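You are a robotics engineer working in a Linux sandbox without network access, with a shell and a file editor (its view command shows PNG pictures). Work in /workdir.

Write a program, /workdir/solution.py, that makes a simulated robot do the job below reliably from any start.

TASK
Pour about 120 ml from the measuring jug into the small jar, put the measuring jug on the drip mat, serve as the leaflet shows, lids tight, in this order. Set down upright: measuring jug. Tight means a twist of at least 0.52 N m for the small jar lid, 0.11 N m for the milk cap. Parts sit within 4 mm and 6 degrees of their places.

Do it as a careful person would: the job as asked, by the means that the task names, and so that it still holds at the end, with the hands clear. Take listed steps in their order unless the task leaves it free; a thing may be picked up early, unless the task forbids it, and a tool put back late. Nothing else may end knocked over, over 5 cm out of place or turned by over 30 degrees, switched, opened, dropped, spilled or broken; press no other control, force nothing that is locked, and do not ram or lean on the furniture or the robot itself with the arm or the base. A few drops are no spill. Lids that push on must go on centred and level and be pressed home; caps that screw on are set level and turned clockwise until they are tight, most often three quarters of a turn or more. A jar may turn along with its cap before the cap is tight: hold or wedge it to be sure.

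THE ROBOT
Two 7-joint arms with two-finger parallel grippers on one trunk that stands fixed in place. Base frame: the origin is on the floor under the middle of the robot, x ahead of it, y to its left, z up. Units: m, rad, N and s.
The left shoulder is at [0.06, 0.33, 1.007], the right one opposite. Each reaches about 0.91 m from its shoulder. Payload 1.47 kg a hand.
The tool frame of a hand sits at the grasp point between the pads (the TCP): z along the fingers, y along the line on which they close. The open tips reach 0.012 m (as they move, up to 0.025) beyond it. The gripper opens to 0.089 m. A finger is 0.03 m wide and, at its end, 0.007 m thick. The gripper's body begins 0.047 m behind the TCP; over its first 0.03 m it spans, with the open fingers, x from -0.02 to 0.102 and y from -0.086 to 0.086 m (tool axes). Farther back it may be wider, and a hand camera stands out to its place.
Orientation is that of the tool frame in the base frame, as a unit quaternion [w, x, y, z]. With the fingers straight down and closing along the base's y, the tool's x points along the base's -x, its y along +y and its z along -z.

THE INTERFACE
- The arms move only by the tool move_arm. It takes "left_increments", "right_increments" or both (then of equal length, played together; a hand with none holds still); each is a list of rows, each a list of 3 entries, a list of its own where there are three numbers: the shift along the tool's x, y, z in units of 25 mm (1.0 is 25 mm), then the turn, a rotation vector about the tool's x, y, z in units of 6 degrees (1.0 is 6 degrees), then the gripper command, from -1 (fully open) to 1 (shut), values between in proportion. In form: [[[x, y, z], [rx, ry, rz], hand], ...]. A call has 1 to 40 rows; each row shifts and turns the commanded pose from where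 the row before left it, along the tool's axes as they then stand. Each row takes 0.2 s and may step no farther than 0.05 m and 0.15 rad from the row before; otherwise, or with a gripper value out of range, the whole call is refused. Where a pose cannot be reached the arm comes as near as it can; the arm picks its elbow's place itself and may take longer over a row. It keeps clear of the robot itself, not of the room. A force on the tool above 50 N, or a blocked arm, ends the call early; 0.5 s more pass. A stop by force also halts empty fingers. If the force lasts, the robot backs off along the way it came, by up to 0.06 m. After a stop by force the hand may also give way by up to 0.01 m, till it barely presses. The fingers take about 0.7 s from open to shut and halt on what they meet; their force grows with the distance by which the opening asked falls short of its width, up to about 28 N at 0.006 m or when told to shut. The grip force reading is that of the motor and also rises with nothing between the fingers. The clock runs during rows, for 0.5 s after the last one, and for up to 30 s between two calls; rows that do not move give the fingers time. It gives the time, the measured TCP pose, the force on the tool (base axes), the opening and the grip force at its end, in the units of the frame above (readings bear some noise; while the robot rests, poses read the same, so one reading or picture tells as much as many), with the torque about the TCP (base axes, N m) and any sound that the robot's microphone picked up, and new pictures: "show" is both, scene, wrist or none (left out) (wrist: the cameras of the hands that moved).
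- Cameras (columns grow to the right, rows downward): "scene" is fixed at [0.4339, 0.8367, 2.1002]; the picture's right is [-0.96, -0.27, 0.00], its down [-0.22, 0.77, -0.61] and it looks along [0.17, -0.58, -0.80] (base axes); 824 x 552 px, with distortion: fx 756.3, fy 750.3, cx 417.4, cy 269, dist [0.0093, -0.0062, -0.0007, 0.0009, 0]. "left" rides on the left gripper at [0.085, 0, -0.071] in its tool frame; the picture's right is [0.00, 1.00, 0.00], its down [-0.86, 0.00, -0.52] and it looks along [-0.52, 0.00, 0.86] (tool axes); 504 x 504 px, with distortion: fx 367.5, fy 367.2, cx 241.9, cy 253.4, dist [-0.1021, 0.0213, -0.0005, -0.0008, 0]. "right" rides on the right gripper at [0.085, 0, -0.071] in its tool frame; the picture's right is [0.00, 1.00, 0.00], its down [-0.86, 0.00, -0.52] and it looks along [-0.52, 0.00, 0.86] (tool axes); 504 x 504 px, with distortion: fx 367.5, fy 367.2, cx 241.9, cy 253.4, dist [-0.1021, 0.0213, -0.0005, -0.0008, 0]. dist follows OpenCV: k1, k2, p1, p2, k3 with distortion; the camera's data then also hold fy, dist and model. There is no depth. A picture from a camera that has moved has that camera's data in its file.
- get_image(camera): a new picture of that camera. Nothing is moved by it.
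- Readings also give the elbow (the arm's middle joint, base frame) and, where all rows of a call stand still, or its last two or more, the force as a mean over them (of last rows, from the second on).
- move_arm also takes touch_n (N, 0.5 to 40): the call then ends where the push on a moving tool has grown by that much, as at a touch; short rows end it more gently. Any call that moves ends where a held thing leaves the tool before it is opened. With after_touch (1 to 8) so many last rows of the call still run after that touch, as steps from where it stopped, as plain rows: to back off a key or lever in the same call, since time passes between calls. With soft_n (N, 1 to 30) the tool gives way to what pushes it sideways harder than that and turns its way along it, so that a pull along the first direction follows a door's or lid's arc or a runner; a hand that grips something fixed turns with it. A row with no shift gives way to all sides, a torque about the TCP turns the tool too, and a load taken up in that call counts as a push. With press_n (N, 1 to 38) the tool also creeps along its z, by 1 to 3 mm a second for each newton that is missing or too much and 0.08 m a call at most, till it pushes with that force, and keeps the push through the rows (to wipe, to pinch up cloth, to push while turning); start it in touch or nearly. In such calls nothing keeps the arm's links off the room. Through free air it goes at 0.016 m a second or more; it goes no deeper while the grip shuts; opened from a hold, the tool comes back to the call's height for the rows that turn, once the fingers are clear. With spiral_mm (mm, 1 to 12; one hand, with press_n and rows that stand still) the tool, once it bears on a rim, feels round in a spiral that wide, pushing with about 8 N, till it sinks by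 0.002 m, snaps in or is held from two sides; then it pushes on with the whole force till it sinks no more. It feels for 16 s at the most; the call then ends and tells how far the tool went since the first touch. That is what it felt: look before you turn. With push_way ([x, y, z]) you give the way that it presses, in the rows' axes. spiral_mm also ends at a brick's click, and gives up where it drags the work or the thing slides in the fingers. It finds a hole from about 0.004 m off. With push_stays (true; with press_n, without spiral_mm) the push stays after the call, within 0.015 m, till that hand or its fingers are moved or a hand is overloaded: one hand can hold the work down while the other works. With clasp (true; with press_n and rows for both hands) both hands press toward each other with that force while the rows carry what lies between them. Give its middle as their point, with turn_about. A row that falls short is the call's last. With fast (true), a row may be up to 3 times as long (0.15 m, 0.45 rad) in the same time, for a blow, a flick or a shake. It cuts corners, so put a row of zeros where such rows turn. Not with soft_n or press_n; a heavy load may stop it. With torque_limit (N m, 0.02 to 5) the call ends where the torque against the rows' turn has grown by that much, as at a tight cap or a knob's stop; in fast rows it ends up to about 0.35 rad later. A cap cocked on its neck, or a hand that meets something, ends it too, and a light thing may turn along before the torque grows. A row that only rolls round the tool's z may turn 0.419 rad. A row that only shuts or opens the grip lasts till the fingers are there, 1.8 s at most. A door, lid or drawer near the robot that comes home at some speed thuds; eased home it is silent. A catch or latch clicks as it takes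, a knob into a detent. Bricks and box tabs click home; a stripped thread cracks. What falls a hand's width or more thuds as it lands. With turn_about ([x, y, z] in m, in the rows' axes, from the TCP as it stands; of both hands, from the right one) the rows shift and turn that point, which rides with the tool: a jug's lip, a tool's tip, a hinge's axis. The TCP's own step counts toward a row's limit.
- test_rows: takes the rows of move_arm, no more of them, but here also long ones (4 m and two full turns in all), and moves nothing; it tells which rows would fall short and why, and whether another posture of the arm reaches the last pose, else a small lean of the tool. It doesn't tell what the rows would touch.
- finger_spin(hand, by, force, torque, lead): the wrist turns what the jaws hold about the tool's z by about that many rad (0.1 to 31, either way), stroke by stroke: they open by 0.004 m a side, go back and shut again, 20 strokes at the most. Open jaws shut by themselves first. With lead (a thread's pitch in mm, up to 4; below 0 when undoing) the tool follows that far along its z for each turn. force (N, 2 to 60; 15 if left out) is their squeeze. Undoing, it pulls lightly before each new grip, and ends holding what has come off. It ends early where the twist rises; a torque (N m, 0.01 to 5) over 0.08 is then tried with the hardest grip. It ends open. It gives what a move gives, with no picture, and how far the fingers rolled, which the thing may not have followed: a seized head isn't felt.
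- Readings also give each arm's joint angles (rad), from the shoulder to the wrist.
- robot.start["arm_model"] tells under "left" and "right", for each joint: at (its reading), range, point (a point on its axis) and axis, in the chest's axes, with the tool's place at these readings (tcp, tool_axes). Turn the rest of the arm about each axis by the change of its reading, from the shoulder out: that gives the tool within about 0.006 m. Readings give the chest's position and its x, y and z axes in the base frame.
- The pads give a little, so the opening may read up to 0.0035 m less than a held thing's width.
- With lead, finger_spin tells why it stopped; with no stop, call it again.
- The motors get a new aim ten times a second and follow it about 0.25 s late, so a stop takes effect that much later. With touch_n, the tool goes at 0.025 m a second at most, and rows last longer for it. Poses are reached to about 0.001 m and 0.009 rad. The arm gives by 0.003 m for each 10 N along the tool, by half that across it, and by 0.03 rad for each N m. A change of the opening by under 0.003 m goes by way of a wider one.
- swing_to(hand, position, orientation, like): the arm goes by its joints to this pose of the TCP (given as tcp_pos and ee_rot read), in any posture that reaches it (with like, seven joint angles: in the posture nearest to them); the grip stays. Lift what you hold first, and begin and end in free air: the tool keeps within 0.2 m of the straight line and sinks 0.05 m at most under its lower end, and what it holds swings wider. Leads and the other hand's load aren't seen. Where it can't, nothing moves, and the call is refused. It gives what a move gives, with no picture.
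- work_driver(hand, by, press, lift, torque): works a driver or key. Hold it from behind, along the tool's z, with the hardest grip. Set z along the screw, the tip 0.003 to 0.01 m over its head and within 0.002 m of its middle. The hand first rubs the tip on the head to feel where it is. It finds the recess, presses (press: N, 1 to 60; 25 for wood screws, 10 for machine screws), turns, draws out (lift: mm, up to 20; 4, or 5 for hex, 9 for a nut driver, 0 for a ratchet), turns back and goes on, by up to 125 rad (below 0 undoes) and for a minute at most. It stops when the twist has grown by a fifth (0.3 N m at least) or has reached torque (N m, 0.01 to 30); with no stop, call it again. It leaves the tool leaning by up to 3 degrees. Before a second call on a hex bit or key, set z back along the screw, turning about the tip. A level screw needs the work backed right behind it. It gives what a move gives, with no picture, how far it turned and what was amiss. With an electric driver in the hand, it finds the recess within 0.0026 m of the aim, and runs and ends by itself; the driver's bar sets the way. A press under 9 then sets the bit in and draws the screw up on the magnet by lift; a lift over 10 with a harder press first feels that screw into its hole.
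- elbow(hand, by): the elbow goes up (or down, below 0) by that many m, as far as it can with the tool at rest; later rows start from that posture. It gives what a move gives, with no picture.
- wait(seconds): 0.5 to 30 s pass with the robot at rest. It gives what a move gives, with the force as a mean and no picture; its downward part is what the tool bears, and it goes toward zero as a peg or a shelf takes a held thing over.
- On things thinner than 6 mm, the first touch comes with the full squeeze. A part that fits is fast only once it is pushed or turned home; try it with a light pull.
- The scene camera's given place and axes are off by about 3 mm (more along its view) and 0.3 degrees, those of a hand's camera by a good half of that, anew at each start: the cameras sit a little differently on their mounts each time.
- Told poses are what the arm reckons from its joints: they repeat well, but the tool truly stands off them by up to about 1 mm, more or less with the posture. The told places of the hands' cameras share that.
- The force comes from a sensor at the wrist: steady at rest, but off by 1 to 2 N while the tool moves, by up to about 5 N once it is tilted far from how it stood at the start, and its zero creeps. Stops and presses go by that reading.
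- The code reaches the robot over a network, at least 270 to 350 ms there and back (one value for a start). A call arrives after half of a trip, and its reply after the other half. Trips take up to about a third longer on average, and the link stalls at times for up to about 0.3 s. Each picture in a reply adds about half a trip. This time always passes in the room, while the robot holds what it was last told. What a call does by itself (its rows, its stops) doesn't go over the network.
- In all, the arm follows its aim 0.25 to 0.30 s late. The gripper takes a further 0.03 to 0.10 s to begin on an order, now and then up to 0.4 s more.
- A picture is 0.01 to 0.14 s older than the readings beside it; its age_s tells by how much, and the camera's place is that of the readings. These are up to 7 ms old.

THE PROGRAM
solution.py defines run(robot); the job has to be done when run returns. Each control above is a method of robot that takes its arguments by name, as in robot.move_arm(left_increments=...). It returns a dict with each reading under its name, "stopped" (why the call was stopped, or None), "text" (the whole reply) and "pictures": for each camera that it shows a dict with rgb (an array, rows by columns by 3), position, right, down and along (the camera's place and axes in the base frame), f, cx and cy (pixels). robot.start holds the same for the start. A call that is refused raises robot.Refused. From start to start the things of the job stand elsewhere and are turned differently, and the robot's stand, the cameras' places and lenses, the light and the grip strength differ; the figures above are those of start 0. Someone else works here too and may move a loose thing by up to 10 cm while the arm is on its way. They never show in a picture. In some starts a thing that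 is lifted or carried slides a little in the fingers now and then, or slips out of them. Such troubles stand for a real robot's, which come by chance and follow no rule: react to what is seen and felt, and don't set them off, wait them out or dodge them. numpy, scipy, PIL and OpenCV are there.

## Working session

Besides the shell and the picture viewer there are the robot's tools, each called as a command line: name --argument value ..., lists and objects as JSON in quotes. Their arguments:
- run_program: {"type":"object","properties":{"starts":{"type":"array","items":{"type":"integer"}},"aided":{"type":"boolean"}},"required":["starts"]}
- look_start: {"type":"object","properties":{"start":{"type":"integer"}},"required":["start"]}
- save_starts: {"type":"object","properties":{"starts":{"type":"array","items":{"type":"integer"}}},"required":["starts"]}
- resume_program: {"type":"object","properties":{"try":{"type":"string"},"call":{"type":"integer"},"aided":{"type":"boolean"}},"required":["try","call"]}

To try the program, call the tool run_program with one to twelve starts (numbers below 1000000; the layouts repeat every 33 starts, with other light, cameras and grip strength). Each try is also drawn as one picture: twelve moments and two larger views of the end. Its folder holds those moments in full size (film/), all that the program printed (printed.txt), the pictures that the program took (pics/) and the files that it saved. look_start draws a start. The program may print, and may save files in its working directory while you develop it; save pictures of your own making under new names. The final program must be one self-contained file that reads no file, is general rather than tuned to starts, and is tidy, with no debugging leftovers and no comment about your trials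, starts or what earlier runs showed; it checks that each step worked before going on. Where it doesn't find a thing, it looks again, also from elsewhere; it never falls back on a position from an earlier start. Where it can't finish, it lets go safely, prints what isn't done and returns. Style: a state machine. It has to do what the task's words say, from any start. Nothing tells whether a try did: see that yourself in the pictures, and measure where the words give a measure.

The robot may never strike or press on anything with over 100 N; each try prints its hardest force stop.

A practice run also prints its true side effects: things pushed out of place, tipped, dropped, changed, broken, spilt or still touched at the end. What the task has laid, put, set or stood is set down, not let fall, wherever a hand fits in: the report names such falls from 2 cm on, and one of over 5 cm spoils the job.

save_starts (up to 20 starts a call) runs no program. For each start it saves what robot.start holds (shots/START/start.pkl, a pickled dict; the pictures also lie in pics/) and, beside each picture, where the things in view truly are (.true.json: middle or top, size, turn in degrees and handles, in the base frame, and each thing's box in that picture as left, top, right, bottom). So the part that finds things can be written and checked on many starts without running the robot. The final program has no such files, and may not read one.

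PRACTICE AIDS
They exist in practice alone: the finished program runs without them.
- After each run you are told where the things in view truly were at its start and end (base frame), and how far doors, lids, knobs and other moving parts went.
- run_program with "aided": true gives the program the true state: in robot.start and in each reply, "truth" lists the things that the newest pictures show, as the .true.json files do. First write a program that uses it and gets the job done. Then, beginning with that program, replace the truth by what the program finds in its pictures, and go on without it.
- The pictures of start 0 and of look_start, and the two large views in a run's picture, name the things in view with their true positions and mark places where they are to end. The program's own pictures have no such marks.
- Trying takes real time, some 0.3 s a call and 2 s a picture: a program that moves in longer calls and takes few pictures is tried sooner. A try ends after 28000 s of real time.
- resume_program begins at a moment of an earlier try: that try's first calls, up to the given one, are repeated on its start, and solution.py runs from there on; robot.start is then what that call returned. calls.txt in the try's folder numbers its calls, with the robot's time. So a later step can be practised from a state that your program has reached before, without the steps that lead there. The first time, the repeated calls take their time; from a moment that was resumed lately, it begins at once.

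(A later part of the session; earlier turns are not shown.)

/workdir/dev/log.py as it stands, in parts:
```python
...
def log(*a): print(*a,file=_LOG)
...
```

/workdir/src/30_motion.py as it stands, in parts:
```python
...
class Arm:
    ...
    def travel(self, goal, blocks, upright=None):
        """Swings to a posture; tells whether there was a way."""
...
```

```bash
cd /workdir; cat > dev/lg.sh <<'EOF'
#!/bin/bash
# lg.sh run from to [grep -v pattern]: compact log between call numbers
awk -v a=$2 -v b=$3 '/^#/{n=substr($1,2)+0} n>=a&&n<=b' /workdir/runs/$1/log.txt | grep -v -E "settle n0|${4:-zzzz}" | sed -E 's/the force on the tool changed by as much.*/TOUCH/; s/little milk |small |measuring |serving |milk |syrup //g; s/^PIC ([0-9]+) (.).*/   P\1\2/; s/travel\/travel.*n0/go/; s/  +/  /g; s/\b0\././g; s/\[ +/[/g; s/ +\]/]/g' | cut -c1-190 | awk '/^  /{printf " |%s",$0;next}{printf "\n%s",$0}' | sed 's/  */ /g'; echo
EOF
tail -qn1 runs/012*/log.txt; dev/lg.sh 012_start10 0 300 'travel/travel'
```

```text
END cpu 138 real 1982 MB 264
END cpu 109 real 1952 MB 240
END cpu 196 real 2227 MB 421
END cpu 289 real 1734 MB 579
END cpu 89 real 495 MB 264
END cpu 227 real 1234 MB 264
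 | P1l | P2r | P3s | FIND board 3p q0.74 h1 [.614 .179 .9] err? cpu0.7 | P4l | P5l | P6l | P7r | P8r | P9r | FIND board 8p q0.78 h1 [.615 .18 .9] err(.1,-.2,-.5) yaw-.0 lean0.1/0 cpu1.6 | FIND garnish holder 8p q0.78 h1 [.48 .22 .899] err(-.2,.0,-.5) yaw-.1 lean0.0/0 cpu1.5 | FIND drip mat 8p q0.83 h1 [.529 -.129 .9] err(-1.2,.5,.5) yaw179.8 lean0.2/0 cpu0.7 | FIND jug 8p q0.62 h0 [.84 .116 .9] err(.9,-.7,.1) yaw3.6 lean0.1/0 cpu1.4 | FIND closed jar 8p q0.68 h1 [.526 -.285 .9] err(-1.1,.7,-.1) yaw-.4 lean0.0/0 cpu0.8 | FIND straw 8p q0.72 h1 [.48 .056 .908] err(.2,.1,-.4) lean0.0/0 cpu0.3 | FIND stirrer 8p q0.74 h1 [.48 .016 .907] err(-.2,.0,-.9) lean0.0/0 cpu0.4 | FIND order tag 8p q0.70 h1 [.48 .138 .907] err(.5,.2,-.6) yaw-1.0 lean0.1/0 cpu0.4 | FIND pump collar 8p q0.78 h1 [.41 -.05 .9] err(-.2,.3,-.1) lean0.0/0 cpu0.1 | FIND vial 8p q0.74 h1 [.469 .404 .908] err(.3,.3,.1) lean0.0/0 cpu0.4 | FIND cap 8p q0.79 h1 [.563 .543 .9] err(.2,-.1,.0) lean0.0/0 cpu0.1 | FIND bottle 8p q0.77 h1 [.571 .406 .9] err(.2,.8,.1) lean0.0/0 cpu0.3 | FIND cork 8p q0.67 h1 [.393 .409 .9] err(.7,1.2,.6) lean0.0/0 cpu0.4 | P10l | FIND jug 1p q0.63 h1 [.842 .116 .9] err(2.9,-1.0,.1) yaw1.4 lean0.3/0 cpu0.3 | P11l | FIND jug 2p q0.66 h1 [.841 .117 .901] err(1.0,-.2,.6) yaw-.9 lean0.1/0 cpu0.7
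#38 82.0 r pick/close_on/grip n1 [.5134,-.272,1.0651] [-.2,1.2,-.1] [-.17,-.03,-.03] .078 .0 y131.6 | P12r | TRACK closed jar l0.65 c0.52 n1318 moved[.4 . -.5] err(-.7,.7,-.5) yaw-.4 lean0.0/0
#40 84.0 r pick/close_on/move n1 [.517,-.2739,1.0515] [-.2,1.3,-.4] [-.16,-.05,-.04] .078 .1 y131.6 
#41 86.8 r pick/close_on/reach_in n10 touch_n=7 [.5237,-.2841,1.0063] [-.3,1.0,.0] [-.15,-.04,-.02] .078 .1 y131.8 
#42 88.9 r close_on/squeeze/grip n1 [.5242,-.2836,1.0068] [-.5,.9,.0] [-.14,-.05,-.02] .064 27.8 y131.9 
#43 90.7 r lift/withdraw/move n5 [.5234,-.2841,1.0521] [-.3,.9,-2.1] [-.14,-.05,-.02] .064 27.9 y132.0 | P13r | INHAND closed jar l0.68 n1603 moved[-1.5 .9 .7] [.5 .7 .9] err(.3,.3,-1.4) yaw0.9 lean0.8/0 was(-.6,1.0,-1.1) yaw-.0 lean0.2/0
#47 96.6 r stage_jar/set_down/move n4 [.4138,-.1195,1.0195] [-.1,.5,-2.0] [-.09,-.01,-.01] .064 28.1 y104.3 
#48 99.1 r stage_jar/set_down/lower n9 touch_n=4 [.4134,-.1186,1.0074] [.0,.7,-1.7] [-.1,-.01,-.01] .064 28.5 y104.3 TOUCH
#49 100.4 r set_down/release/grip n1 [.4135,-.1186,1.0077] [.0,.6,.6] [-.07,.0,-.01] .0776 .0 y104.3 
#50 102.5 r release/withdraw/move n6 [.41,-.104,1.0651] [-.1,.8,.0] [-.12,-.01,-.02] .0776 .1 y104.4 | P14r | TRACK closed jar l0.61 c0.79 n1317 moved[-.9 1.1 -.5] err(.1,1.3,-.5) yaw1.0 lean0.0/0
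#54 109.2 r hold_jar/close_on/grip n1 [.3114,-.0606,.9929] [-1.9,4.1,.0] [-.27,-.13,-.36] .0408 .1 y150.2 | P15r | TRACK closed jar l0.55 c0.89 n948 moved[2.2 -2.6 .5] err(2.3,-1.3,.0) yaw1.0 lean0.0/0
#56 111.2 r hold_jar/close_on/move n1 [.3243,-.0699,.9878] [-2.7,4.1,.1] [-.25,-.16,-.3] .0408 .0 y149.7 
#57 114.0 r hold_jar/close_on/reach_in n10 touch_n=7 [.3609,-.0908,.9681] [-2.2,4.1,-.4] [-.31,-.2,-.34] .0408 .1 y150.3 
#58 115.3 r close_on/squeeze/grip n1 [.3609,-.0908,.968] [-2.2,4.4,-.1] [-.3,-.18,-.31] .0108 27.3 y150.4 
#61 122.3 l open_jar/come_to_twist/grip n1 [.4156,-.1224,1.0476] [-.1,.1,.3] [-.02,-.01,.01] .078 .0 y-59.9 | P16l | TRACK closed jar l0.71 c0.73 n1042 moved[-1.8 1. -.5] err(.4,-.5,-.4) yaw0.0 lean0.0/0
#64 125.6 l open_jar/come_to_twist/move n1 [.4141,-.1213,1.0403] [-.1,-.2,.5] [.03,-.01,.01] .078 .1 y-59.9 
#65 127.9 l open_jar/grip/reach_in n7 touch_n=7 [.4143,-.1213,1.009] [.2,.1,.6] [.0,.02,.01] .078 .1 y-59.7 
#66 129.7 l grip/squeeze/grip n1 [.4138,-.1215,1.0099] [-.5,.3,2.6] [-.01,.03,.0] .0632 27.8 y-60.4 
#67 134.2 l open_jar/turn n18 [.4152,-.1212,1.0097] [1.6,2.3,1.1] [-.02,.0,-.07] .0628 26.3 y9.9 
#68 135.5 l open_jar/grip/grip n1 [.4142,-.1215,1.0097] [-.3,-.1,.2] [.02,-.04,.0] .0776 .1 y9.9 
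#69 138.3 l open_jar/grip/turn n9 [.4144,-.122,1.0098] [.4,.1,.2] [.0,.05,.01] .078 .2 y-60.0 
#70 139.8 l open_jar/grip/reach_in n3 touch_n=7 [.4141,-.1215,1.0195] [.2,-.1,.1] [.01,.02,.01] .078 .0 y-59.9 
#71 141.8 l grip/squeeze/grip n1 [.4139,-.1217,1.0196] [-.2,.2,.4] [-.04,.0,.0] .0632 28.4 y-59.9 
#72 144.4 l open_jar/turn n9 [.4142,-.1209,1.0204] [-.2,.7,.4] [-.02,-.02,-.02] .0632 27.3 y9.9 
#73 145.7 l open_jar/grip/grip n1 [.4141,-.121,1.0204] [.0,.0,.2] [.01,.0,.01] .0784 .0 y9.8 
#74 148.4 l open_jar/grip/turn n9 [.4159,-.1209,1.0199] [.4,.4,.3] [-.03,.03,.01] .0784 .1 y-59.7 
#75 149.4 l open_jar/grip/reach_in n1 touch_n=7 [.4131,-.1224,1.0218] [-.2,-.1,.4] [.01,-.03,.0] .0784 .1 y-60.1 
#76 151.5 l grip/squeeze/grip n1 [.4135,-.1222,1.0222] [1.7,1.0,3.0] [.02,-.09,-.01] .0636 27.6 y-60.0 
#77 154.3 l open_jar/turn n9 [.4142,-.1215,1.0231] [-.3,3.2,3.5] [.03,-.01,-.07] .0636 27.5 y9.8 
#78 156.2 l open_jar n7 touch_n=4 [.4141,-.122,1.0242] [.2,.6,-1.0] [.04,.01,-.03] .0628 26.5 y9.8 TOUCH
#79 157.5 l open_jar/grip/grip n1 [.414,-.1221,1.0243] [-.1,.0,.6] [.01,-.02,.01] .078 .1 y9.8 
#80 160.2 l open_jar/grip/turn n9 [.4138,-.1212,1.024] [-.4,-.2,.2] [.04,-.06,.01] .078 .1 y-59.7 
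#81 161.3 l open_jar/grip/reach_in n1 touch_n=7 [.4137,-.122,1.0218] [.0,-.1,.5] [.03,-.01,.0] .078 .1 y-59.6 
#82 163.3 l grip/squeeze/grip n1 [.4135,-.1222,1.0219] [.0,.0,.6] [.02,.01,.0] .0636 27.6 y-60.1 
#83 166.0 l open_jar/turn n9 [.4149,-.1218,1.0226] [-1.2,.2,.6] [.04,.0,.0] .0636 27.8 y10.2 
#84 168.2 l open_jar n7 touch_n=4 [.4144,-.1225,1.0347] [-.1,-.1,.3] [.02,-.03,.0] .0636 28.0 y10.1 
#85 170.1 l lift/withdraw/move n5 [.4144,-.122,1.0793] [-.2,.0,.2] [.0,-.03,.0] .0636 28.2 y10.1 
#86 171.6 r open_jar/grip n1 [.361,-.091,.9684] [-1.8,4.3,-.2] [-.3,-.15,-.38] .0412 .0 y149.8 
#87 173.9 r open_jar/withdraw/move n7 [.3136,-.0639,.9944] [-1.6,4.0,-.1] [-.27,-.12,-.35] .0412 .1 y149.8 | P17r | TRACK jar l0.43 c0.49 n1364 moved[-.9 .6 1.1] err(.5,.0,.7) yaw0.0 lean0.0/0 | FIND jar 1p q0.46 h0 [.413 -.121 .901] err(.5,-.1,.7) yaw115.7 lean0.1/0 cpu2.0 | P18l | INHAND jar lid l0.83 n712 moved[.9 .1 -1.6] [. .3 .] err(.6,1.2,-1.0) lean0.1/0 was(.3,.3,-2.6) lean0.3/0
#96 192.5 l lay_lid_aside/set_down/move n4 [.3745,.5089,.9398] [-.1,-.3,.4] [.05,-.01,.01] .0636 27.7 y85.5 
#97 195.0 l lay_lid_aside/set_down/lower n9 touch_n=4 [.3744,.5094,.9278] [-.1,-.2,.7] [.04,-.01,.0] .0636 27.8 y85.5 TOUCH
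#98 196.3 l set_down/release/grip n1 [.3746,.5094,.9278] [-.1,-.2,.5] [.03,-.02,.01] .0776 .0 y85.5 
#99 198.3 l release/withdraw/move n6 [.3739,.5093,.9876] [-.1,-.2,.2] [.03,-.01,.01] .0776 .0 y85.5 | P19l | TRACK jar lid l0.83 c0.79 n609 moved[.1 .1 -.4] err(.5,.7,-.4) lean0.1/0
#105 212.2 r pick/close_on/grip n1 [.7177,.0869,1.0207] [-2.4,3.0,.2] [-.27,-.2,-.42] .0344 .0 y14.2 | P20r | TRACK jug l0.55 c0.62 n1309 moved[-1.3 -.1 -.] err(-.2,-.4,.6) yaw-.9 lean0.0/0
#108 215.7 r pick/close_on/move n1 [.7285,.0891,1.0117] [-2.4,2.6,.1] [-.23,-.21,-.38] .0344 .0 y14.2 
#109 218.4 r pick/close_on/reach_in n9 touch_n=7 [.7643,.0978,.9865] [-2.3,2.6,.1] [-.23,-.19,-.37] .0344 .1 y14.2 
#110 219.9 r close_on/squeeze/grip n1 [.7641,.0977,.9868] [-2.4,2.7,-.1] [-.23,-.21,-.38] .01 27.7 y14.2 
#111 221.8 r lift/withdraw/move n5 [.7641,.0973,1.0313] [-2.6,2.7,-1.9] [-.28,-.1,-.41] .01 27.6 y14.0 
#116 233.0 l pour/grip n1 [.4812,-.0537,1.0292] [-.1,-.2,.5] [.06,-.04,.02] .0888 .0 y45.0 | P21r | INHAND jug l0.63 n1384 moved[.1 -.8 .6] [.1 -.3 .2] err(1.0,-.9,.2) yaw-.7 lean0.5/0 was(-.2,-1.2,.5) yaw-.9 lean0.2/0 | P22l | TRACK jar l0.53 c0.49 n1279 moved[-.4 -1.6 .5] err(-1.1,-.8,1.1) yaw0.5 lean0.0/0 | LEVEL 105.5 .07 tilt46.0 before0.0
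#120 239.6 r pour/move n14 [.2981,-.0567,1.1032] [-.2,.9,-1.4] [-.12,.0,-.02] .01 28.0 y-30.1 
#121 241.9 r pour/move n7 [.3042,-.0605,1.1075] [.0,.6,-1.1] [-.08,.03,-.01] .01 27.7 y-30.2 
#122 243.8 r pour/read_level n0 [.304,-.0605,1.1074] [-.2,.4,-1.2] [-.05,.01,-.01] .01 27.5 y-30.2 | P23l | LEVEL 105.0 .07 tilt50.0 before0.0
#124 246.4 r pour/move n6 [.3111,-.0648,1.1114] [-.1,-.1,-.9] [.02,.01,-.01] .01 28.1 y-30.0 
#125 248.2 r pour/read_level n0 [.311,-.0643,1.1114] [-.1,-.1,-1.2] [.02,.0,-.01] .01 27.9 y-30.1 | P24l | LEVEL 35.0 .07 tilt54.0 before0.0
#127 250.9 r pour/move n6 [.3183,-.0684,1.1168] [.2,-.1,-1.0] [.01,.03,-.01] .01 27.9 y-30.0 
#128 252.8 r pour/read_level n0 [.318,-.0683,1.1165] [.1,-.1,-1.0] [.01,.02,.0] .01 27.8 y-30.0 | P25l | LEVEL 105.0 .07 tilt58.0 before0.0
#130 255.4 r pour/move n6 [.3246,-.0721,1.1207] [.1,-.6,-1.0] [.09,.01,-.01] .01 27.5 y-30.3 
#131 257.3 r pour/read_level n0 [.3245,-.0721,1.1207] [.0,-.5,-1.4] [.07,-.01,-.01] .01 27.8 y-30.2 | P26l | LEVEL 105.5 .06 tilt62.0 before0.0
#133 259.9 r pour/move n6 [.3318,-.0757,1.1248] [.0,-1.1,-.9] [.14,-.02,-.02] .01 28.2 y-30.0 
#134 261.8 r pour/read_level n0 [.3317,-.0756,1.1249] [.2,-1.0,-1.0] [.14,.01,-.03] .01 28.1 y-30.0 | P27l | LEVEL 4.0 .76 tilt66.0 before0.0
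#136 264.4 r pour/move n6 [.3388,-.0814,1.1289] [.2,-1.1,-1.0] [.14,.01,-.04] .01 27.8 y-30.0 
#137 269.3 r pour/read_level n0 [.3387,-.0812,1.129] [.3,-1.2,-.5] [.15,.01,-.05] .01 27.9 y-29.9 | P28l | LEVEL 45.5 1.03 tilt70.0 before4.0
#139 271.9 r pour/move n6 [.3463,-.084,1.1326] [.3,-1.7,-.6] [.22,.0,-.08] .01 28.0 y-30.4 
#140 276.8 r pour/read_level n0 [.3462,-.084,1.1327] [.3,-1.7,-.6] [.23,.01,-.07] .01 28.5 y-30.4 | P29l | LEVEL 73.0 .91 tilt74.0 before45.5
#142 279.5 r pour/move n6 [.3522,-.0889,1.1365] [.6,-2.2,-.3] [.27,.04,-.1] .01 28.0 y-30.2 
#143 284.3 r pour/read_level n0 [.3523,-.089,1.1369] [.4,-2.2,.0] [.27,.01,-.1] .01 28.3 y-30.2 | P30l | LEVEL 98.0 .86 tilt78.0 before73.0
#145 287.0 r pour/move n6 [.3604,-.093,1.1392] [.4,-2.5,-.2] [.29,.01,-.13] .01 27.9 y-30.0 
#146 291.8 r pour/read_level n0 [.3602,-.0927,1.1398] [.5,-2.3,.2] [.28,.02,-.12] .01 27.6 y-30.0 | P31l | LEVEL 123.0 1.07 tilt81.9 before98.0
#148 298.3 r pour/read_level n0 [.3602,-.0927,1.1398] [.6,-2.3,.0] [.28,.04,-.12] .01 27.3 y-30.0 | P32l | LEVEL 118.0 .75 tilt81.9 before123.0
#150 303.2 r pour/move n17 [.2616,-.0354,1.0266] [-1.6,4.3,-.2] [-.33,-.07,-.36] .01 28.1 y-30.3 | P33r | INHAND jug l0.56 n1396 moved[-.7 -1.1 -.7] [-.5 -.5 .2] err(.1,1.0,.7) yaw0.0 lean0.6/0 was(.8,1.2,.9) yaw-.1 lean0.2/0 | TRACK drip mat l0.53 c0.19 n372 moved[1.3 . -.1] err(-.0,.1,.4) yaw178.7 lean0.2/0
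#157 318.1 r put_jug_on_mat/set_down/move n4 [.4852,-.1944,1.0012] [-2.0,.2,-.3] [-.08,-.11,-.19] .01 28.0 y56.1 
#158 320.7 r put_jug_on_mat/set_down/lower n9 touch_n=4 [.486,-.1951,.9903] [-1.9,.1,.6] [.01,-.17,-.21] .01 27.9 y56.0 TOUCH
#159 322.0 r set_down/release/grip n1 [.486,-.1951,.9903] [-2.0,.1,.1] [-.01,-.17,-.2] .034 .1 y56.0 
#160 324.2 r release/withdraw/move n7 [.4567,-.2355,1.0234] [-2.1,.6,.2] [-.06,-.18,-.23] .034 .0 y56.2 | P34r | TRACK jug l0.69 c0.57 n1143 moved[.9 -.8 .2] err(.0,-.2,.2) yaw-1.2 lean0.0/0
#167 338.6 l pick/close_on/grip n1 [.4124,-.1221,1.0694] [.4,.0,.3] [.01,.06,.0] .0708 .0 y1.4 | P35l | TRACK jar l0.63 c0.49 n1708 moved[1.3 .3 -.4] err(.2,-.5,.7) yaw0.5 lean0.0/0
#169 340.6 l pick/close_on/move n1 [.4138,-.1221,1.0535] [.2,-.2,-.1] [.03,.03,.02] .0708 .2 y1.9 
#170 343.3 l pick/close_on/reach_in n9 touch_n=7 [.4141,-.1225,1.0088] [.1,-.1,.3] [.03,.03,.01] .0708 .0 y1.4 
#171 345.3 l close_on/squeeze/grip n1 [.4139,-.1221,1.0088] [-.1,.5,.5] [-.02,.0,.0] .056 28.1 y1.4 
#172 347.2 l lift/withdraw/move n5 [.4144,-.1222,1.0527] [.1,-.2,-2.9] [.02,.0,.01] .056 28.3 y1.3 | P36l | INHAND jar l0.53 n1911 moved[.4 -.2 .8] [-.4 .6 1.] err(-.0,1.0,-.3) yaw1.2 lean0.9/1 was(.0,.7,.5) yaw0.1 lean0.2/1 | TRACK board l0.62 c0.57 n1473 moved[.2 -.4 -.] err(.2,-.5,-.5) yaw-.0 lean0.1/0
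#177 355.3 l seat/insert/move n4 [.6148,.2682,1.0418] [.1,-.2,-3.1] [.03,.03,.01] .056 27.4 y-61.1 | P37l | INHAND jar l0.57 n1926 moved[.6 -.6 -.1] [-.4 . .3] err(.1,.8,-.7) yaw1.4 lean0.5/0 was(-.4,1.0,-.8) yaw1.1 lean0.2/0 | TRACK board l0.62 c0.57 n1567 moved[-.1 .1 .] err(.0,-.5,-.5) yaw-.1 lean0.2/0
#180 358.7 l seat/insert/move n2 [.6148,.2695,1.0377] [.2,.0,-2.5] [.0,.04,.01] .056 27.3 y-61.1 
#181 359.8 l seat/insert/move n1 [.6153,.2682,1.0381] [.2,-.1,-2.6] [.01,.03,.01] .056 28.2 y-61.1 
#182 360.9 l seat/insert/move n1 [.6151,.2695,1.0368] [.1,.0,-2.6] [-.01,.02,.01] .056 27.8 y-61.1 
#183 363.9 l seat/insert/lower n10 touch_n=4 [.6149,.2691,1.023] [.4,-.5,-1.7] [-.02,.05,.02] .056 28.1 y-61.0 TOUCH
#184 365.1 l seat/release/grip n1 [.615,.2692,1.0232] [.2,-.1,.4] [.03,.04,.01] .0704 .1 y-61.0 
#185 367.4 l release/withdraw/move n7 [.6146,.2681,1.0829] [.1,.2,.3] [-.01,.03,.01] .0704 .1 y-61.1 | P38l | TRACK jar l0.71 c0.49 n1404 moved[.2 -.3 -.1] err(.7,.1,-.1) yaw1.5 lean0.0/0
#189 375.6 l pick/close_on/grip n1 [.3648,.5188,.9844] [.4,.2,.5] [-.01,.08,.0] .0776 .1 y-44.9 | P39l | TRACK jar lid l0.77 c0.83 n597 moved[.1 -1.1 -.1] err(.6,-.4,-.5) lean0.0/0
#192 378.6 l pick/close_on/move n1 [.3674,.5162,.9701] [.0,.0,.5] [.04,.04,.01] .0776 .1 y-45.1 
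#193 381.5 l pick/close_on/reach_in n10 touch_n=7 [.3728,.5102,.9252] [.3,.3,.6] [-.03,.06,.0] .0776 .0 y-45.1 
#194 383.3 l close_on/squeeze/grip n1 [.3727,.5103,.9253] [.0,.2,.6] [-.02,.02,.0] .0632 28.0 y-45.1 
#195 385.2 l lift/withdraw/move n5 [.3734,.5109,.9709] [.0,-.2,.2] [.05,.01,.01] .0632 27.8 y-45.1 | P40l | INHAND jar lid l0.76 n720 moved[.5 . -.2] [-.6 .1 .] err(.6,-.9,-.4) lean0.9/1 was(.5,-.6,-.7) lean0.3/1 | TRACK jar l0.73 c0.48 n586 moved[-.1 .3 .1] err(.6,.4,-.0) yaw1.5 lean0.0/0
#199 391.7 l seat/insert/move n4 [.6133,.2722,1.0492] [-.2,.1,.6] [.02,.0,.01] .0632 27.7 y-59.4 | P41l | INHAND jar lid l0.77 n719 moved[-.2 . .1] [.1 -.1 -.] err(.7,-.6,-.8) lean0.2/0 was(.7,-.7,-.7) lean0.2/0 | TRACK jar l0.82 c0.47 n358 moved[.2 -.2 .] err(.8,.2,-.0) yaw1.5 lean0.0/0
#202 395.5 l seat/insert/move n2 [.6149,.2722,1.0448] [.4,.0,.1] [.01,.07,.0] .0632 27.9 y-59.4 
#203 396.5 l seat/insert/move n1 [.614,.2719,1.0446] [.2,.1,.4] [.01,.06,.0] .0632 27.3 y-59.4 
#204 397.6 l seat/insert/move n1 [.614,.272,1.0446] [.3,.1,.2] [.0,.07,.01] .0632 27.9 y-59.4 
#205 400.2 l seat/insert/lower n10 touch_n=4 [.6143,.2721,1.0332] [.0,-.1,.6] [.02,.01,.0] .0632 27.9 y-59.4 TOUCH
#206 401.7 l seat/insert/lower n4 touch_n=4 [.6144,.2721,1.0333] [-.1,-.1,.8] [.05,-.05,.01] .0632 27.7 y-59.4 TOUCH
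#207 403.0 l seat/release/grip n1 [.6144,.2721,1.0333] [.2,.0,.4] [.02,.05,.01] .078 .0 y-59.4 
#208 405.2 l release/withdraw/move n7 [.6102,.2804,1.0924] [.1,.0,.3] [.03,.03,.01] .078 .1 y-59.4 | P42l | TRACK jar lid l0.81 c0.77 n593 moved[-.2 .2 -.3] err(.3,-.1,-.6) lean0.1/0 | P43l | TRACK jar lid l0.66 c0.63 n711 moved[. .8 -.2] err(.3,.7,-.8) lean0.1/0
#214 413.8 l wind/come_to_twist/move n1 [.6151,.2707,1.0571] [.0,.0,.5] [.01,.0,.02] .078 .0 y44.9 
#215 416.1 l wind/grip/reach_in n7 touch_n=7 [.615,.2706,1.025] [-.3,.4,.1] [-.02,-.01,.01] .078 .0 y45.3 
#216 417.9 l grip/squeeze/grip n1 [.6151,.2704,1.0257] [.3,.0,.4] [.02,.04,-.01] .064 27.2 y45.0 
#217 426.8 l fit_lid/wind/turn n25 press_n=12 torque_limit=.12 [.6158,.271,1.0224] [-.2,-.9,1.2] [.0,.02,.02] .064 27.2 y-152.3 the torque grew by the amount asked; the commanded pose is n 
#218 428.1 l wind/grip/grip n1 [.6167,.2711,1.0223] [.1,.0,.6] [.02,.03,.01] .0776 .1 y-152.3 
#219 434.0 l wind/grip/turn n25 [.6137,.2702,1.0224] [.1,.1,.3] [.0,.02,.01] .0776 .0 y45.0 
#220 435.1 l wind/grip/reach_in n1 touch_n=7 [.6154,.2704,1.024] [.0,.0,.2] [.02,.01,.01] .0776 .1 y44.9 
#221 437.1 l grip/squeeze/grip n1 [.6156,.2704,1.0249] [.2,-.1,.6] [.01,.01,.01] .0636 27.2 y44.9 
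#222 438.6 l fit_lid/wind/turn n25 press_n=12 torque_limit=.12 [.6156,.2695,1.0248] [-.5,-.1,.7] [-.04,.04,.0] .0636 27.7 y31.1 the torque grew by the amount asked; the commanded pose is n 
#223 439.9 l wind/grip/grip n1 [.6168,.2699,1.0245] [.3,.1,.3] [-.01,.05,.02] .0776 .2 y31.1 
#224 441.1 l wind/grip/turn n2 [.6165,.2703,1.0245] [.2,.0,.1] [.01,.03,.01] .0776 .1 y44.7 
#225 442.2 l wind/grip/reach_in n1 touch_n=7 [.6153,.2711,1.0241] [.0,.1,.2] [.0,.0,.02] .0776 .1 y45.1 
#226 444.3 l grip/squeeze/grip n1 [.6153,.2705,1.0251] [.8,-1.3,2.7] [-.14,-.04,.03] .0632 27.6 y45.1 
#227 446.3 l fit_lid/wind/turn n25 press_n=12 torque_limit=.12 [.6159,.2715,1.025] [1.0,-1.0,1.6] [-.01,.0,.01] .0632 27.6 y17.1 the torque grew by the amount asked; the commanded pose is n 
#228 447.6 l wind/grip/grip n1 [.6158,.2715,1.0248] [.2,.0,.3] [.0,.03,.01] .078 .1 y17.1 
#229 449.3 l wind/grip/turn n4 [.6158,.271,1.0249] [.2,.1,.4] [-.01,.03,.01] .078 .2 y45.3 
#230 450.4 l wind/grip/reach_in n1 touch_n=7 [.6151,.2709,1.0236] [.0,-.1,.3] [.04,.01,.01] .078 .2 y44.7 
#231 452.2 l grip/squeeze/grip n1 [.6152,.2707,1.0241] [.2,.3,.4] [-.02,.03,.0] .0632 28.1 y44.7 
#232 453.5 l fit_lid/wind/turn n25 press_n=12 torque_limit=.12 [.615,.2704,1.0239] [.1,-1.1,.4] [-.05,-.05,.0] .0632 27.3 y36.5 the torque grew by the amount asked; the commanded pose is n 
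#233 454.8 l wind/grip/grip n1 [.615,.2705,1.024] [.3,.0,.6] [.0,.04,.01] .078 .0 y36.5 
#234 456.1 l wind/grip/turn n2 [.615,.2703,1.0239] [.1,.2,.4] [-.03,.02,.0] .078 .1 y45.0 
#235 457.2 l wind/grip/reach_in n1 touch_n=7 [.6162,.2708,1.0237] [.1,.2,.3] [-.01,.02,.01] .078 .1 y45.5 
#236 459.2 l grip/squeeze/grip n1 [.6156,.2717,1.0241] [-.2,.3,.6] [-.01,-.01,.01] .064 28.1 y45.3 
#237 460.8 l fit_lid/wind/turn n25 press_n=12 torque_limit=.12 [.6165,.2707,1.024] [.2,-.4,1.1] [.02,.04,-.01] .064 27.6 y28.5 the torque grew by the amount asked; the commanded pose is n 
#238 462.1 l wind/grip/grip n1 [.6173,.271,1.0239] [.3,.2,.4] [-.01,.06,.02] .078 .1 y28.6 
#239 463.6 l wind/grip/turn n3 [.6168,.272,1.0237] [.2,-.1,.5] [.02,.03,.0] .078 .0 y45.2 
#240 464.7 l wind/grip/reach_in n1 touch_n=7 [.6152,.27,1.0237] [.1,.0,.4] [.01,.02,.01] .078 .1 y45.1 
#241 466.7 l grip/squeeze/grip n1 [.6152,.2703,1.0241] [.5,-.3,.5] [.05,.05,.0] .0636 27.6 y45.0 
#242 468.2 l fit_lid/wind/turn n25 press_n=12 torque_limit=.12 [.6157,.2698,1.0237] [-.7,-.7,1.0] [-.03,.06,.02] .0636 27.2 y27.2 the torque grew by the amount asked; the commanded pose is n
#243 469.6 l wind/grip/grip n1 [.6157,.2701,1.0239] [.2,-.1,.3] [.03,.04,.01] .0776 .0 y27.1 
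#244 471.0 l wind/grip/turn n3 [.6157,.2705,1.0235] [.2,.0,.5] [.01,.04,.01] .0776 .0 y45.0 
#245 472.1 l wind/grip/reach_in n1 touch_n=7 [.6157,.2704,1.0237] [.2,-.1,.5] [.02,.03,.01] .0776 .0 y44.9 
#246 474.1 l grip/squeeze/grip n1 [.6158,.2707,1.024] [.9,-1.3,.6] [-.05,.01,.01] .0632 28.2 y44.9 
#247 475.4 l fit_lid/wind/turn n25 press_n=12 torque_limit=.12 [.6161,.2706,1.0238] [-.2,-1.0,1.5] [-.03,.06,.02] .0632 26.8 y38.4 the torque grew by the amount asked; the commanded pose is 
#248 476.7 l wind/grip/grip n1 [.6162,.2707,1.0239] [.1,.1,.6] [.0,.02,.0] .078 .1 y38.4 
#249 477.8 l wind/grip/turn n1 [.616,.2711,1.0237] [.2,.0,.3] [.01,.03,.01] .078 .0 y44.9 
#250 478.9 l wind/grip/reach_in n1 touch_n=7 [.6152,.2708,1.0237] [.3,-.1,.5] [.03,.04,.0] .078 .2 y44.8 
#251 480.7 l grip/squeeze/grip n1 [.6156,.2704,1.0237] [.4,-.4,.6] [.03,.03,.01] .0636 27.7 y44.8 
#252 482.6 l fit_lid/wind/turn n25 press_n=12 torque_limit=.12 [.6165,.2708,1.0231] [.4,-1.2,.5] [.05,-.02,-.01] .0636 27.0 y20.2 the torque grew by the amount asked; the commanded pose is n
#253 483.9 l wind/grip/grip n1 [.6165,.2717,1.0229] [.1,.1,.3] [.0,.0,.01] .0776 .0 y20.2 
#254 485.5 l wind/grip/turn n4 [.6164,.272,1.0226] [.2,-.1,.3] [.04,.03,.0] .0776 .0 y44.8 
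#255 486.6 l wind/grip/reach_in n1 touch_n=7 [.6149,.27,1.0233] [.3,.1,.3] [-.01,.05,.01] .0776 .1 y45.2 
#256 488.4 l grip/squeeze/grip n1 [.6149,.2706,1.024] [.8,-1.2,.5] [-.04,-.01,.01] .064 27.5 y45.0 
#257 489.9 l fit_lid/wind/turn n25 press_n=12 torque_limit=.12 [.615,.2706,1.0238] [.4,-1.5,.6] [-.05,-.02,-.01] .064 27.9 y33.8 the torque grew by the amount asked; the commanded pose is n 
#258 491.2 l wind/grip/grip n1 [.6151,.271,1.0239] [.2,.1,.4] [.0,.03,.0] .0776 .2 y33.8 
#259 492.5 l wind/grip/turn n2 [.6152,.2714,1.0236] [.1,.0,.5] [.01,.03,.0] .0776 .0 y45.5 
#260 493.6 l wind/grip/reach_in n1 touch_n=7 [.6159,.2704,1.0225] [.1,.1,.4] [.0,.02,.0] .0776 .1 y44.6 
#261 495.6 l grip/squeeze/grip n1 [.6159,.2704,1.023] [.2,.0,.7] [.03,.0,-.01] .0632 27.7 y44.6 
#262 497.2 l fit_lid/wind/turn n25 press_n=12 torque_limit=.12 [.6155,.2687,1.0231] [-.1,-.3,1.2] [.05,.01,-.03] .0632 27.5 y29.3 the torque grew by the amount asked; the commanded pose is n
#263 498.4 l wind/grip/grip n1 [.6165,.2693,1.0231] [.1,.0,.4] [.02,.02,.01] .078 .0 y29.3 
#264 499.7 l wind/grip/turn n2 [.6165,.2698,1.023] [-.1,-.1,.4] [.02,-.01,.01] .078 .1 y45.0 
#265 501.0 l wind/grip/reach_in n1 touch_n=7 [.6156,.2705,1.0229] [.6,-.2,.5] [.05,.06,.01] .078 .0 y44.8 
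#266 503.0 l grip/squeeze/grip n1 [.6157,.2703,1.0237] [1.2,-1.5,2.9] [-.01,.07,.02] .064 27.8 y44.8 
#267 504.6 l fit_lid/wind/turn n25 press_n=12 torque_limit=.12 [.6151,.2717,1.0233] [1.3,-.4,1.9] [.01,.03,-.02] .064 27.5 y28.0 the torque grew by the amount asked; the commanded pose is n 
#268 506.3 l wind/grip/grip n1 [.6151,.2717,1.0233] [.4,-.2,.2] [.04,.06,.01] .0776 .0 y28.0 
#269 507.8 l wind/grip/turn n3 [.6152,.272,1.0231] [.3,-.2,.4] [.04,.05,.0] .0776 .0 y45.0 
#270 508.9 l wind/grip/reach_in n1 touch_n=7 [.6149,.2699,1.0232] [.3,-.2,.4] [.04,.06,.0] .0776 .0 y44.9 
#271 510.9 l grip/squeeze/grip n1 [.6156,.27,1.0231] [.6,-.5,2.9] [.05,.06,.04] .0636 27.9 y44.9 
#272 512.9 l fit_lid/wind/turn n25 press_n=12 torque_limit=.12 [.615,.2709,1.0231] [-.2,-.3,1.5] [.0,.0,-.01] .0636 27.8 y23.4 the torque grew by the amount asked; the commanded pose is n 
#273 514.1 l wind/grip/grip n1 [.6161,.271,1.023] [.1,.0,.3] [.01,.02,.01] .0776 .2 y23.4 
#274 515.6 l wind/grip/turn n3 [.6157,.2713,1.023] [.2,-.1,.4] [.03,.05,.0] .0776 .1 y45.3 
#275 516.7 l wind/grip/reach_in n1 touch_n=7 [.6152,.2696,1.0229] [.3,-.1,.5] [.03,.05,.0] .0776 .0 y45.2 
#276 518.5 l grip/squeeze/grip n1 [.6151,.2698,1.0231] [.1,-.1,2.9] [.05,.06,.01] .0636 27.8 y44.7 
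#277 520.3 l fit_lid/wind/turn n25 press_n=12 torque_limit=.12 [.615,.2703,1.0226] [.0,-.8,.9] [.03,.01,-.01] .0636 27.8 y20.6 the torque grew by the amount asked; the commanded pose is n 
#278 521.6 l fit_lid/leave/grip n1 [.6159,.2709,1.0225] [.3,-.1,.4] [.04,.04,.02] .0784 .1 y20.6 
#279 523.4 l leave/withdraw/move n5 [.6152,.2706,1.0667] [.2,.1,.4] [.0,.05,.01] .0784 .0 y20.6 
#281 528.2 l locate/look_at/grip n1 [.5474,.309,1.1008] [.4,.0,.2] [.01,.07,-.01] .0888 .1 y150.0 | P44l | FIND closed jar 1p q0.60 h0 [.616 .271 .914] err(.1,-.2,-.2) yaw6.8 lean0.2/0 cpu2.8 | P45l | FIND closed jar 2p q0.66 h0 [.617 .271 .914] err(.1,-.4,-.4) yaw8.7 lean0.3/0 cpu0.8 | P46l | FIND closed jar 3p q0.63 h0 [.617 .271 .913] err(.2,-.3,-.6) yaw8.2 lean0.3/0 cpu1.1 | P47l | FIND closed jar 4p q0.65 h0 [.617 .271 .913] err(.3,-.3,-.6) yaw8.4 lean0.3/0 cpu1.6 | P48l | FIND closed jar 4p q0.63 h0 [.617 .271 .913] err(.3,-.2,-.7) yaw-121.1 lean0.3/0 cpu1.5 | P49l | FIND closed jar 4p q0.60 h0 [.617 .271 .913] err(.2,-.2,-.7) yaw65.1 lean0.2/0 cpu8.5
!! tighten_lid: the closed jar is in doubt: it was not found | P50l | FIND closed jar 1p q0.68 h0 [.617 .271 .914] err(.1,-.1,-.3) yaw-3.0 lean0.3/0 cpu0.4
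```

```bash
cd /workdir; dev/lg.sh 012_start6 50 70 | cut -c1-330; echo; dev/lg.sh 012_start22 36 50 'travel/travel' | cut -c1-330; grep -h "TRACK closed" runs/012_start[45]/log.txt | head -20
```

```text
#50 116.8 l park/go [.1997,.6205,1.2204] [.3,-.1,.2] [.02,.05,.0] .0887 .1 y50.1 
#51 119.5 r pick/go [.475,-.1486,1.0669] [-.3,-.1,.2] [.02,-.03,.0] .0887 .2 y34.4 
#52 121.5 r pick/close_on/grip n1 [.4744,-.1477,1.0667] [-.4,.0,.0] [.0,-.07,.01] .078 .0 y34.4 | P18r | TRACK closed jar l0.75 c0.72 n1025 moved[-.2 .4 -.3] err(-.3,.5,-1.4) yaw0.5 lean0.0/0
#54 123.5 r pick/close_on/move n1 [.4747,-.1476,1.0519] [-.5,-.2,.3] [.04,-.07,.01] .078 .0 y34.4 
#55 126.3 r pick/close_on/reach_in n10 touch_n=7 [.4749,-.1473,1.0069] [-.1,-.1,.2] [.03,-.01,.0] .078 .2 y34.8 
#56 128.3 r close_on/squeeze/grip n1 [.475,-.1474,1.0074] [-.5,-.3,2.8] [.02,.02,.0] .0632 28.5 y34.7 
#57 130.2 r lift/withdraw/move n5 [.4748,-.1477,1.052] [-.4,.0,-2.1] [-.02,-.07,.01] .0632 27.4 y34.7 
#58 131.4 r go/go [.4227,-.1105,1.0557] [-.1,.2,-1.9] [-.03,-.02,.01] .0632 27.7 y45.3 | P19r | INHAND closed jar l0.65 n1173 moved[-.3 -. -.5] [.4 -.2 -.7] err(-.4,.3,-.6) yaw-.7 lean0.6/0 was(-.5,.3,-1.1) yaw-.0 lean0.2/0
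#61 135.2 r stage_jar/set_down/move n4 [.4228,-.1113,1.0204] [-.1,-.1,-2.1] [.01,-.02,.01] .0632 27.7 y46.2 
#62 138.0 r stage_jar/set_down/lower n9 touch_n=4 [.4237,-.1116,1.0079] [.1,.3,-1.7] [-.04,.01,.01] .0632 27.4 y46.2 TOUCH
#63 139.2 r set_down/release/grip n1 [.4239,-.1115,1.0084] [-.3,-.3,.1] [.05,-.04,.02] .078 .0 y46.2 
#64 141.5 r release/withdraw/move n7 [.423,-.112,1.0684] [-.3,.1,.0] [-.02,-.04,.01] .078 .1 y46.2 | P20r | TRACK closed jar l0.75 c0.72 n1025 moved[.8 -.2 -.6] err(.0,.3,-.6) yaw0.8 lean0.0/0
#67 146.9 r go/go [.3095,-.0842,.9933] [-.6,.5,.6] [-.02,.05,-.01] .0783 .3 y166.8 
#68 148.4 r hold_jar/close_on/grip n1 [.3063,-.079,.9991] [-7.2,4.2,10.2] [.23,-.07,.23] .042 2.3 y165.8 | P21r | TRACK closed jar l0.20 c0.59 n894 moved[6. -6.2 .] err(58.9,-32.9,18.3) yaw-10.2 lean0.0/66
!! open_jar: the closed jar is in doubt: it is not seen in its place


#37 86.0 r pick/close_on/move n1 [.5118,-.202,1.0514] [-.9,1.0,.1] [-.14,-.13,-.02] .078 .0 y137.4 
#38 88.8 r pick/close_on/reach_in n10 touch_n=7 [.5193,-.2109,1.0062] [-.9,.4,-.2] [-.07,-.13,.0] .078 .1 y137.4 
#39 90.8 r close_on/squeeze/grip n1 [.5193,-.2108,1.0066] [-1.2,.7,-.2] [-.1,-.19,.01] .0631 27.9 y137.8 
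#40 93.5 r lift/withdraw/move n5 [.519,-.2106,1.052] [-.9,.5,.1] [-.07,-.13,.0] .0 20.7 y137.8 the held thing left the tool; the commanded pose is now the 
!! stage_jar: the right hand was stopped: stopped in row 5 (right hand): the held thing left the tool; the commanded pose is now the measured one
#41 94.7 r recover/free_hands/grip n1 [.5189,-.2106,1.052] [-.8,.5,.2] [-.07,-.11,-.01] .0199 .1 y137.8 
#43 98.2 r locate/look_at/grip n1 [.4203,-.1852,1.1879] [.0,-.2,-.3] [.03,-.01,-.01] .0888 .1 y165.1 | P13r | FIND closed jar 1p q0.69 h1 [.517 -.206 .9] err(-1.8,-.3,-.1) yaw0.6 lean0.0/0 cpu0.3 | P14r | FIND closed jar 2p q0.72 h1 [.518 -.206 .9] err(-.8,-.6,-.4) yaw-.5 lean0.1/0 cpu0.7
#50 112.7 r pick/close_on/grip n1 [.5022,-.1969,1.0653] [-1.1,.5,.0] [-.07,-.15,-.01] .078 .0 y150.4 | P15r | TRACK closed jar l0.61 c0.62 n1305 moved[.1 .6 -.4] err(-.6,.1,-.8) yaw-.5 lean0.0/0
   TRACK closed jar l0.66 c0.62 n1342 moved[ 0.4 -0.2 -0.2] err(-0.7,-0.3,-0.5) yaw-0.4 lean0.0/0
   TRACK closed jar l0.70 c0.39 n1345 moved[-0.6  2.  -0.4] err(0.8,-0.9,-0.4) yaw-0.7 lean0.0/0
   TRACK closed jar l0.64 c0.95 n926 moved[ 2.2 -0.4  0.5] err(2.9,-1.3,0.1) yaw-42.7 lean0.0/0
   TRACK closed jar l0.67 c0.95 n924 moved[3.  0.2 0.9] err(3.3,-0.8,-0.2) yaw-41.0 lean0.0/0
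   TRACK closed jar l0.64 c0.95 n927 moved[ 1.7 -0.5  0.7] err(2.0,-1.0,-0.4) yaw-40.9 lean0.0/0
   TRACK closed jar l0.65 c0.95 n941 moved[-0.5 -0.4  0.2] err(-0.0,-1.0,-0.8) yaw-42.9 lean0.0/0
   TRACK closed jar l0.65 c0.95 n929 moved[ 1.7 -0.3  1. ] err(2.2,-1.0,-0.1) yaw-41.1 lean0.0/0
   TRACK closed jar l0.65 c0.95 n936 moved[-0.3 -0.6  0.3] err(0.1,-1.3,-0.9) yaw-0.9 lean0.0/0
   TRACK closed jar l0.78 c0.62 n1008 moved[0.2 0.9 0.2] err(0.3,-0.4,-0.6) yaw-0.9 lean0.0/0
   TRACK closed jar l0.78 c0.60 n1113 moved[ 0.7 -0.1 -0.1] err(1.1,-0.4,-0.8) yaw0.4 lean0.0/0
   TRACK closed jar l0.46 c0.71 n1124 moved[ 0.4  0.1 -0.3] err(-1.4,-0.8,-0.3) yaw0.9 lean0.0/0
   TRACK closed jar l0.67 c0.82 n883 moved[ 1.6  6.6 -0.3] err(0.2,5.8,-0.5) yaw44.4 lean0.0/0
   TRACK closed jar l0.66 c0.81 n895 moved[0.6 5.3 0.4] err(0.1,4.7,-0.7) yaw59.1 lean0.0/0
   TRACK closed jar l0.67 c0.82 n889 moved[ 0.8  5.5 -0.2] err(0.0,4.8,-0.9) yaw66.2 lean0.0/0
   TRACK closed jar l0.68 c0.81 n893 moved[ 0.9  4.7 -0.3] err(0.2,4.1,-0.9) yaw66.4 lean0.0/0
   TRACK closed jar l0.66 c0.80 n889 moved[ 0.5  5.8 -0. ] err(-0.1,5.2,-0.8) yaw69.2 lean0.0/0
   TRACK closed jar l0.67 c0.80 n887 moved[ 0.7  5.5 -0.1] err(0.1,4.6,-0.8) yaw69.3 lean0.0/0
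   TRACK closed jar l0.68 c0.82 n893 moved[ 0.4  5.5 -0.1] err(-0.1,4.9,-0.8) yaw74.2 lean0.0/0
```

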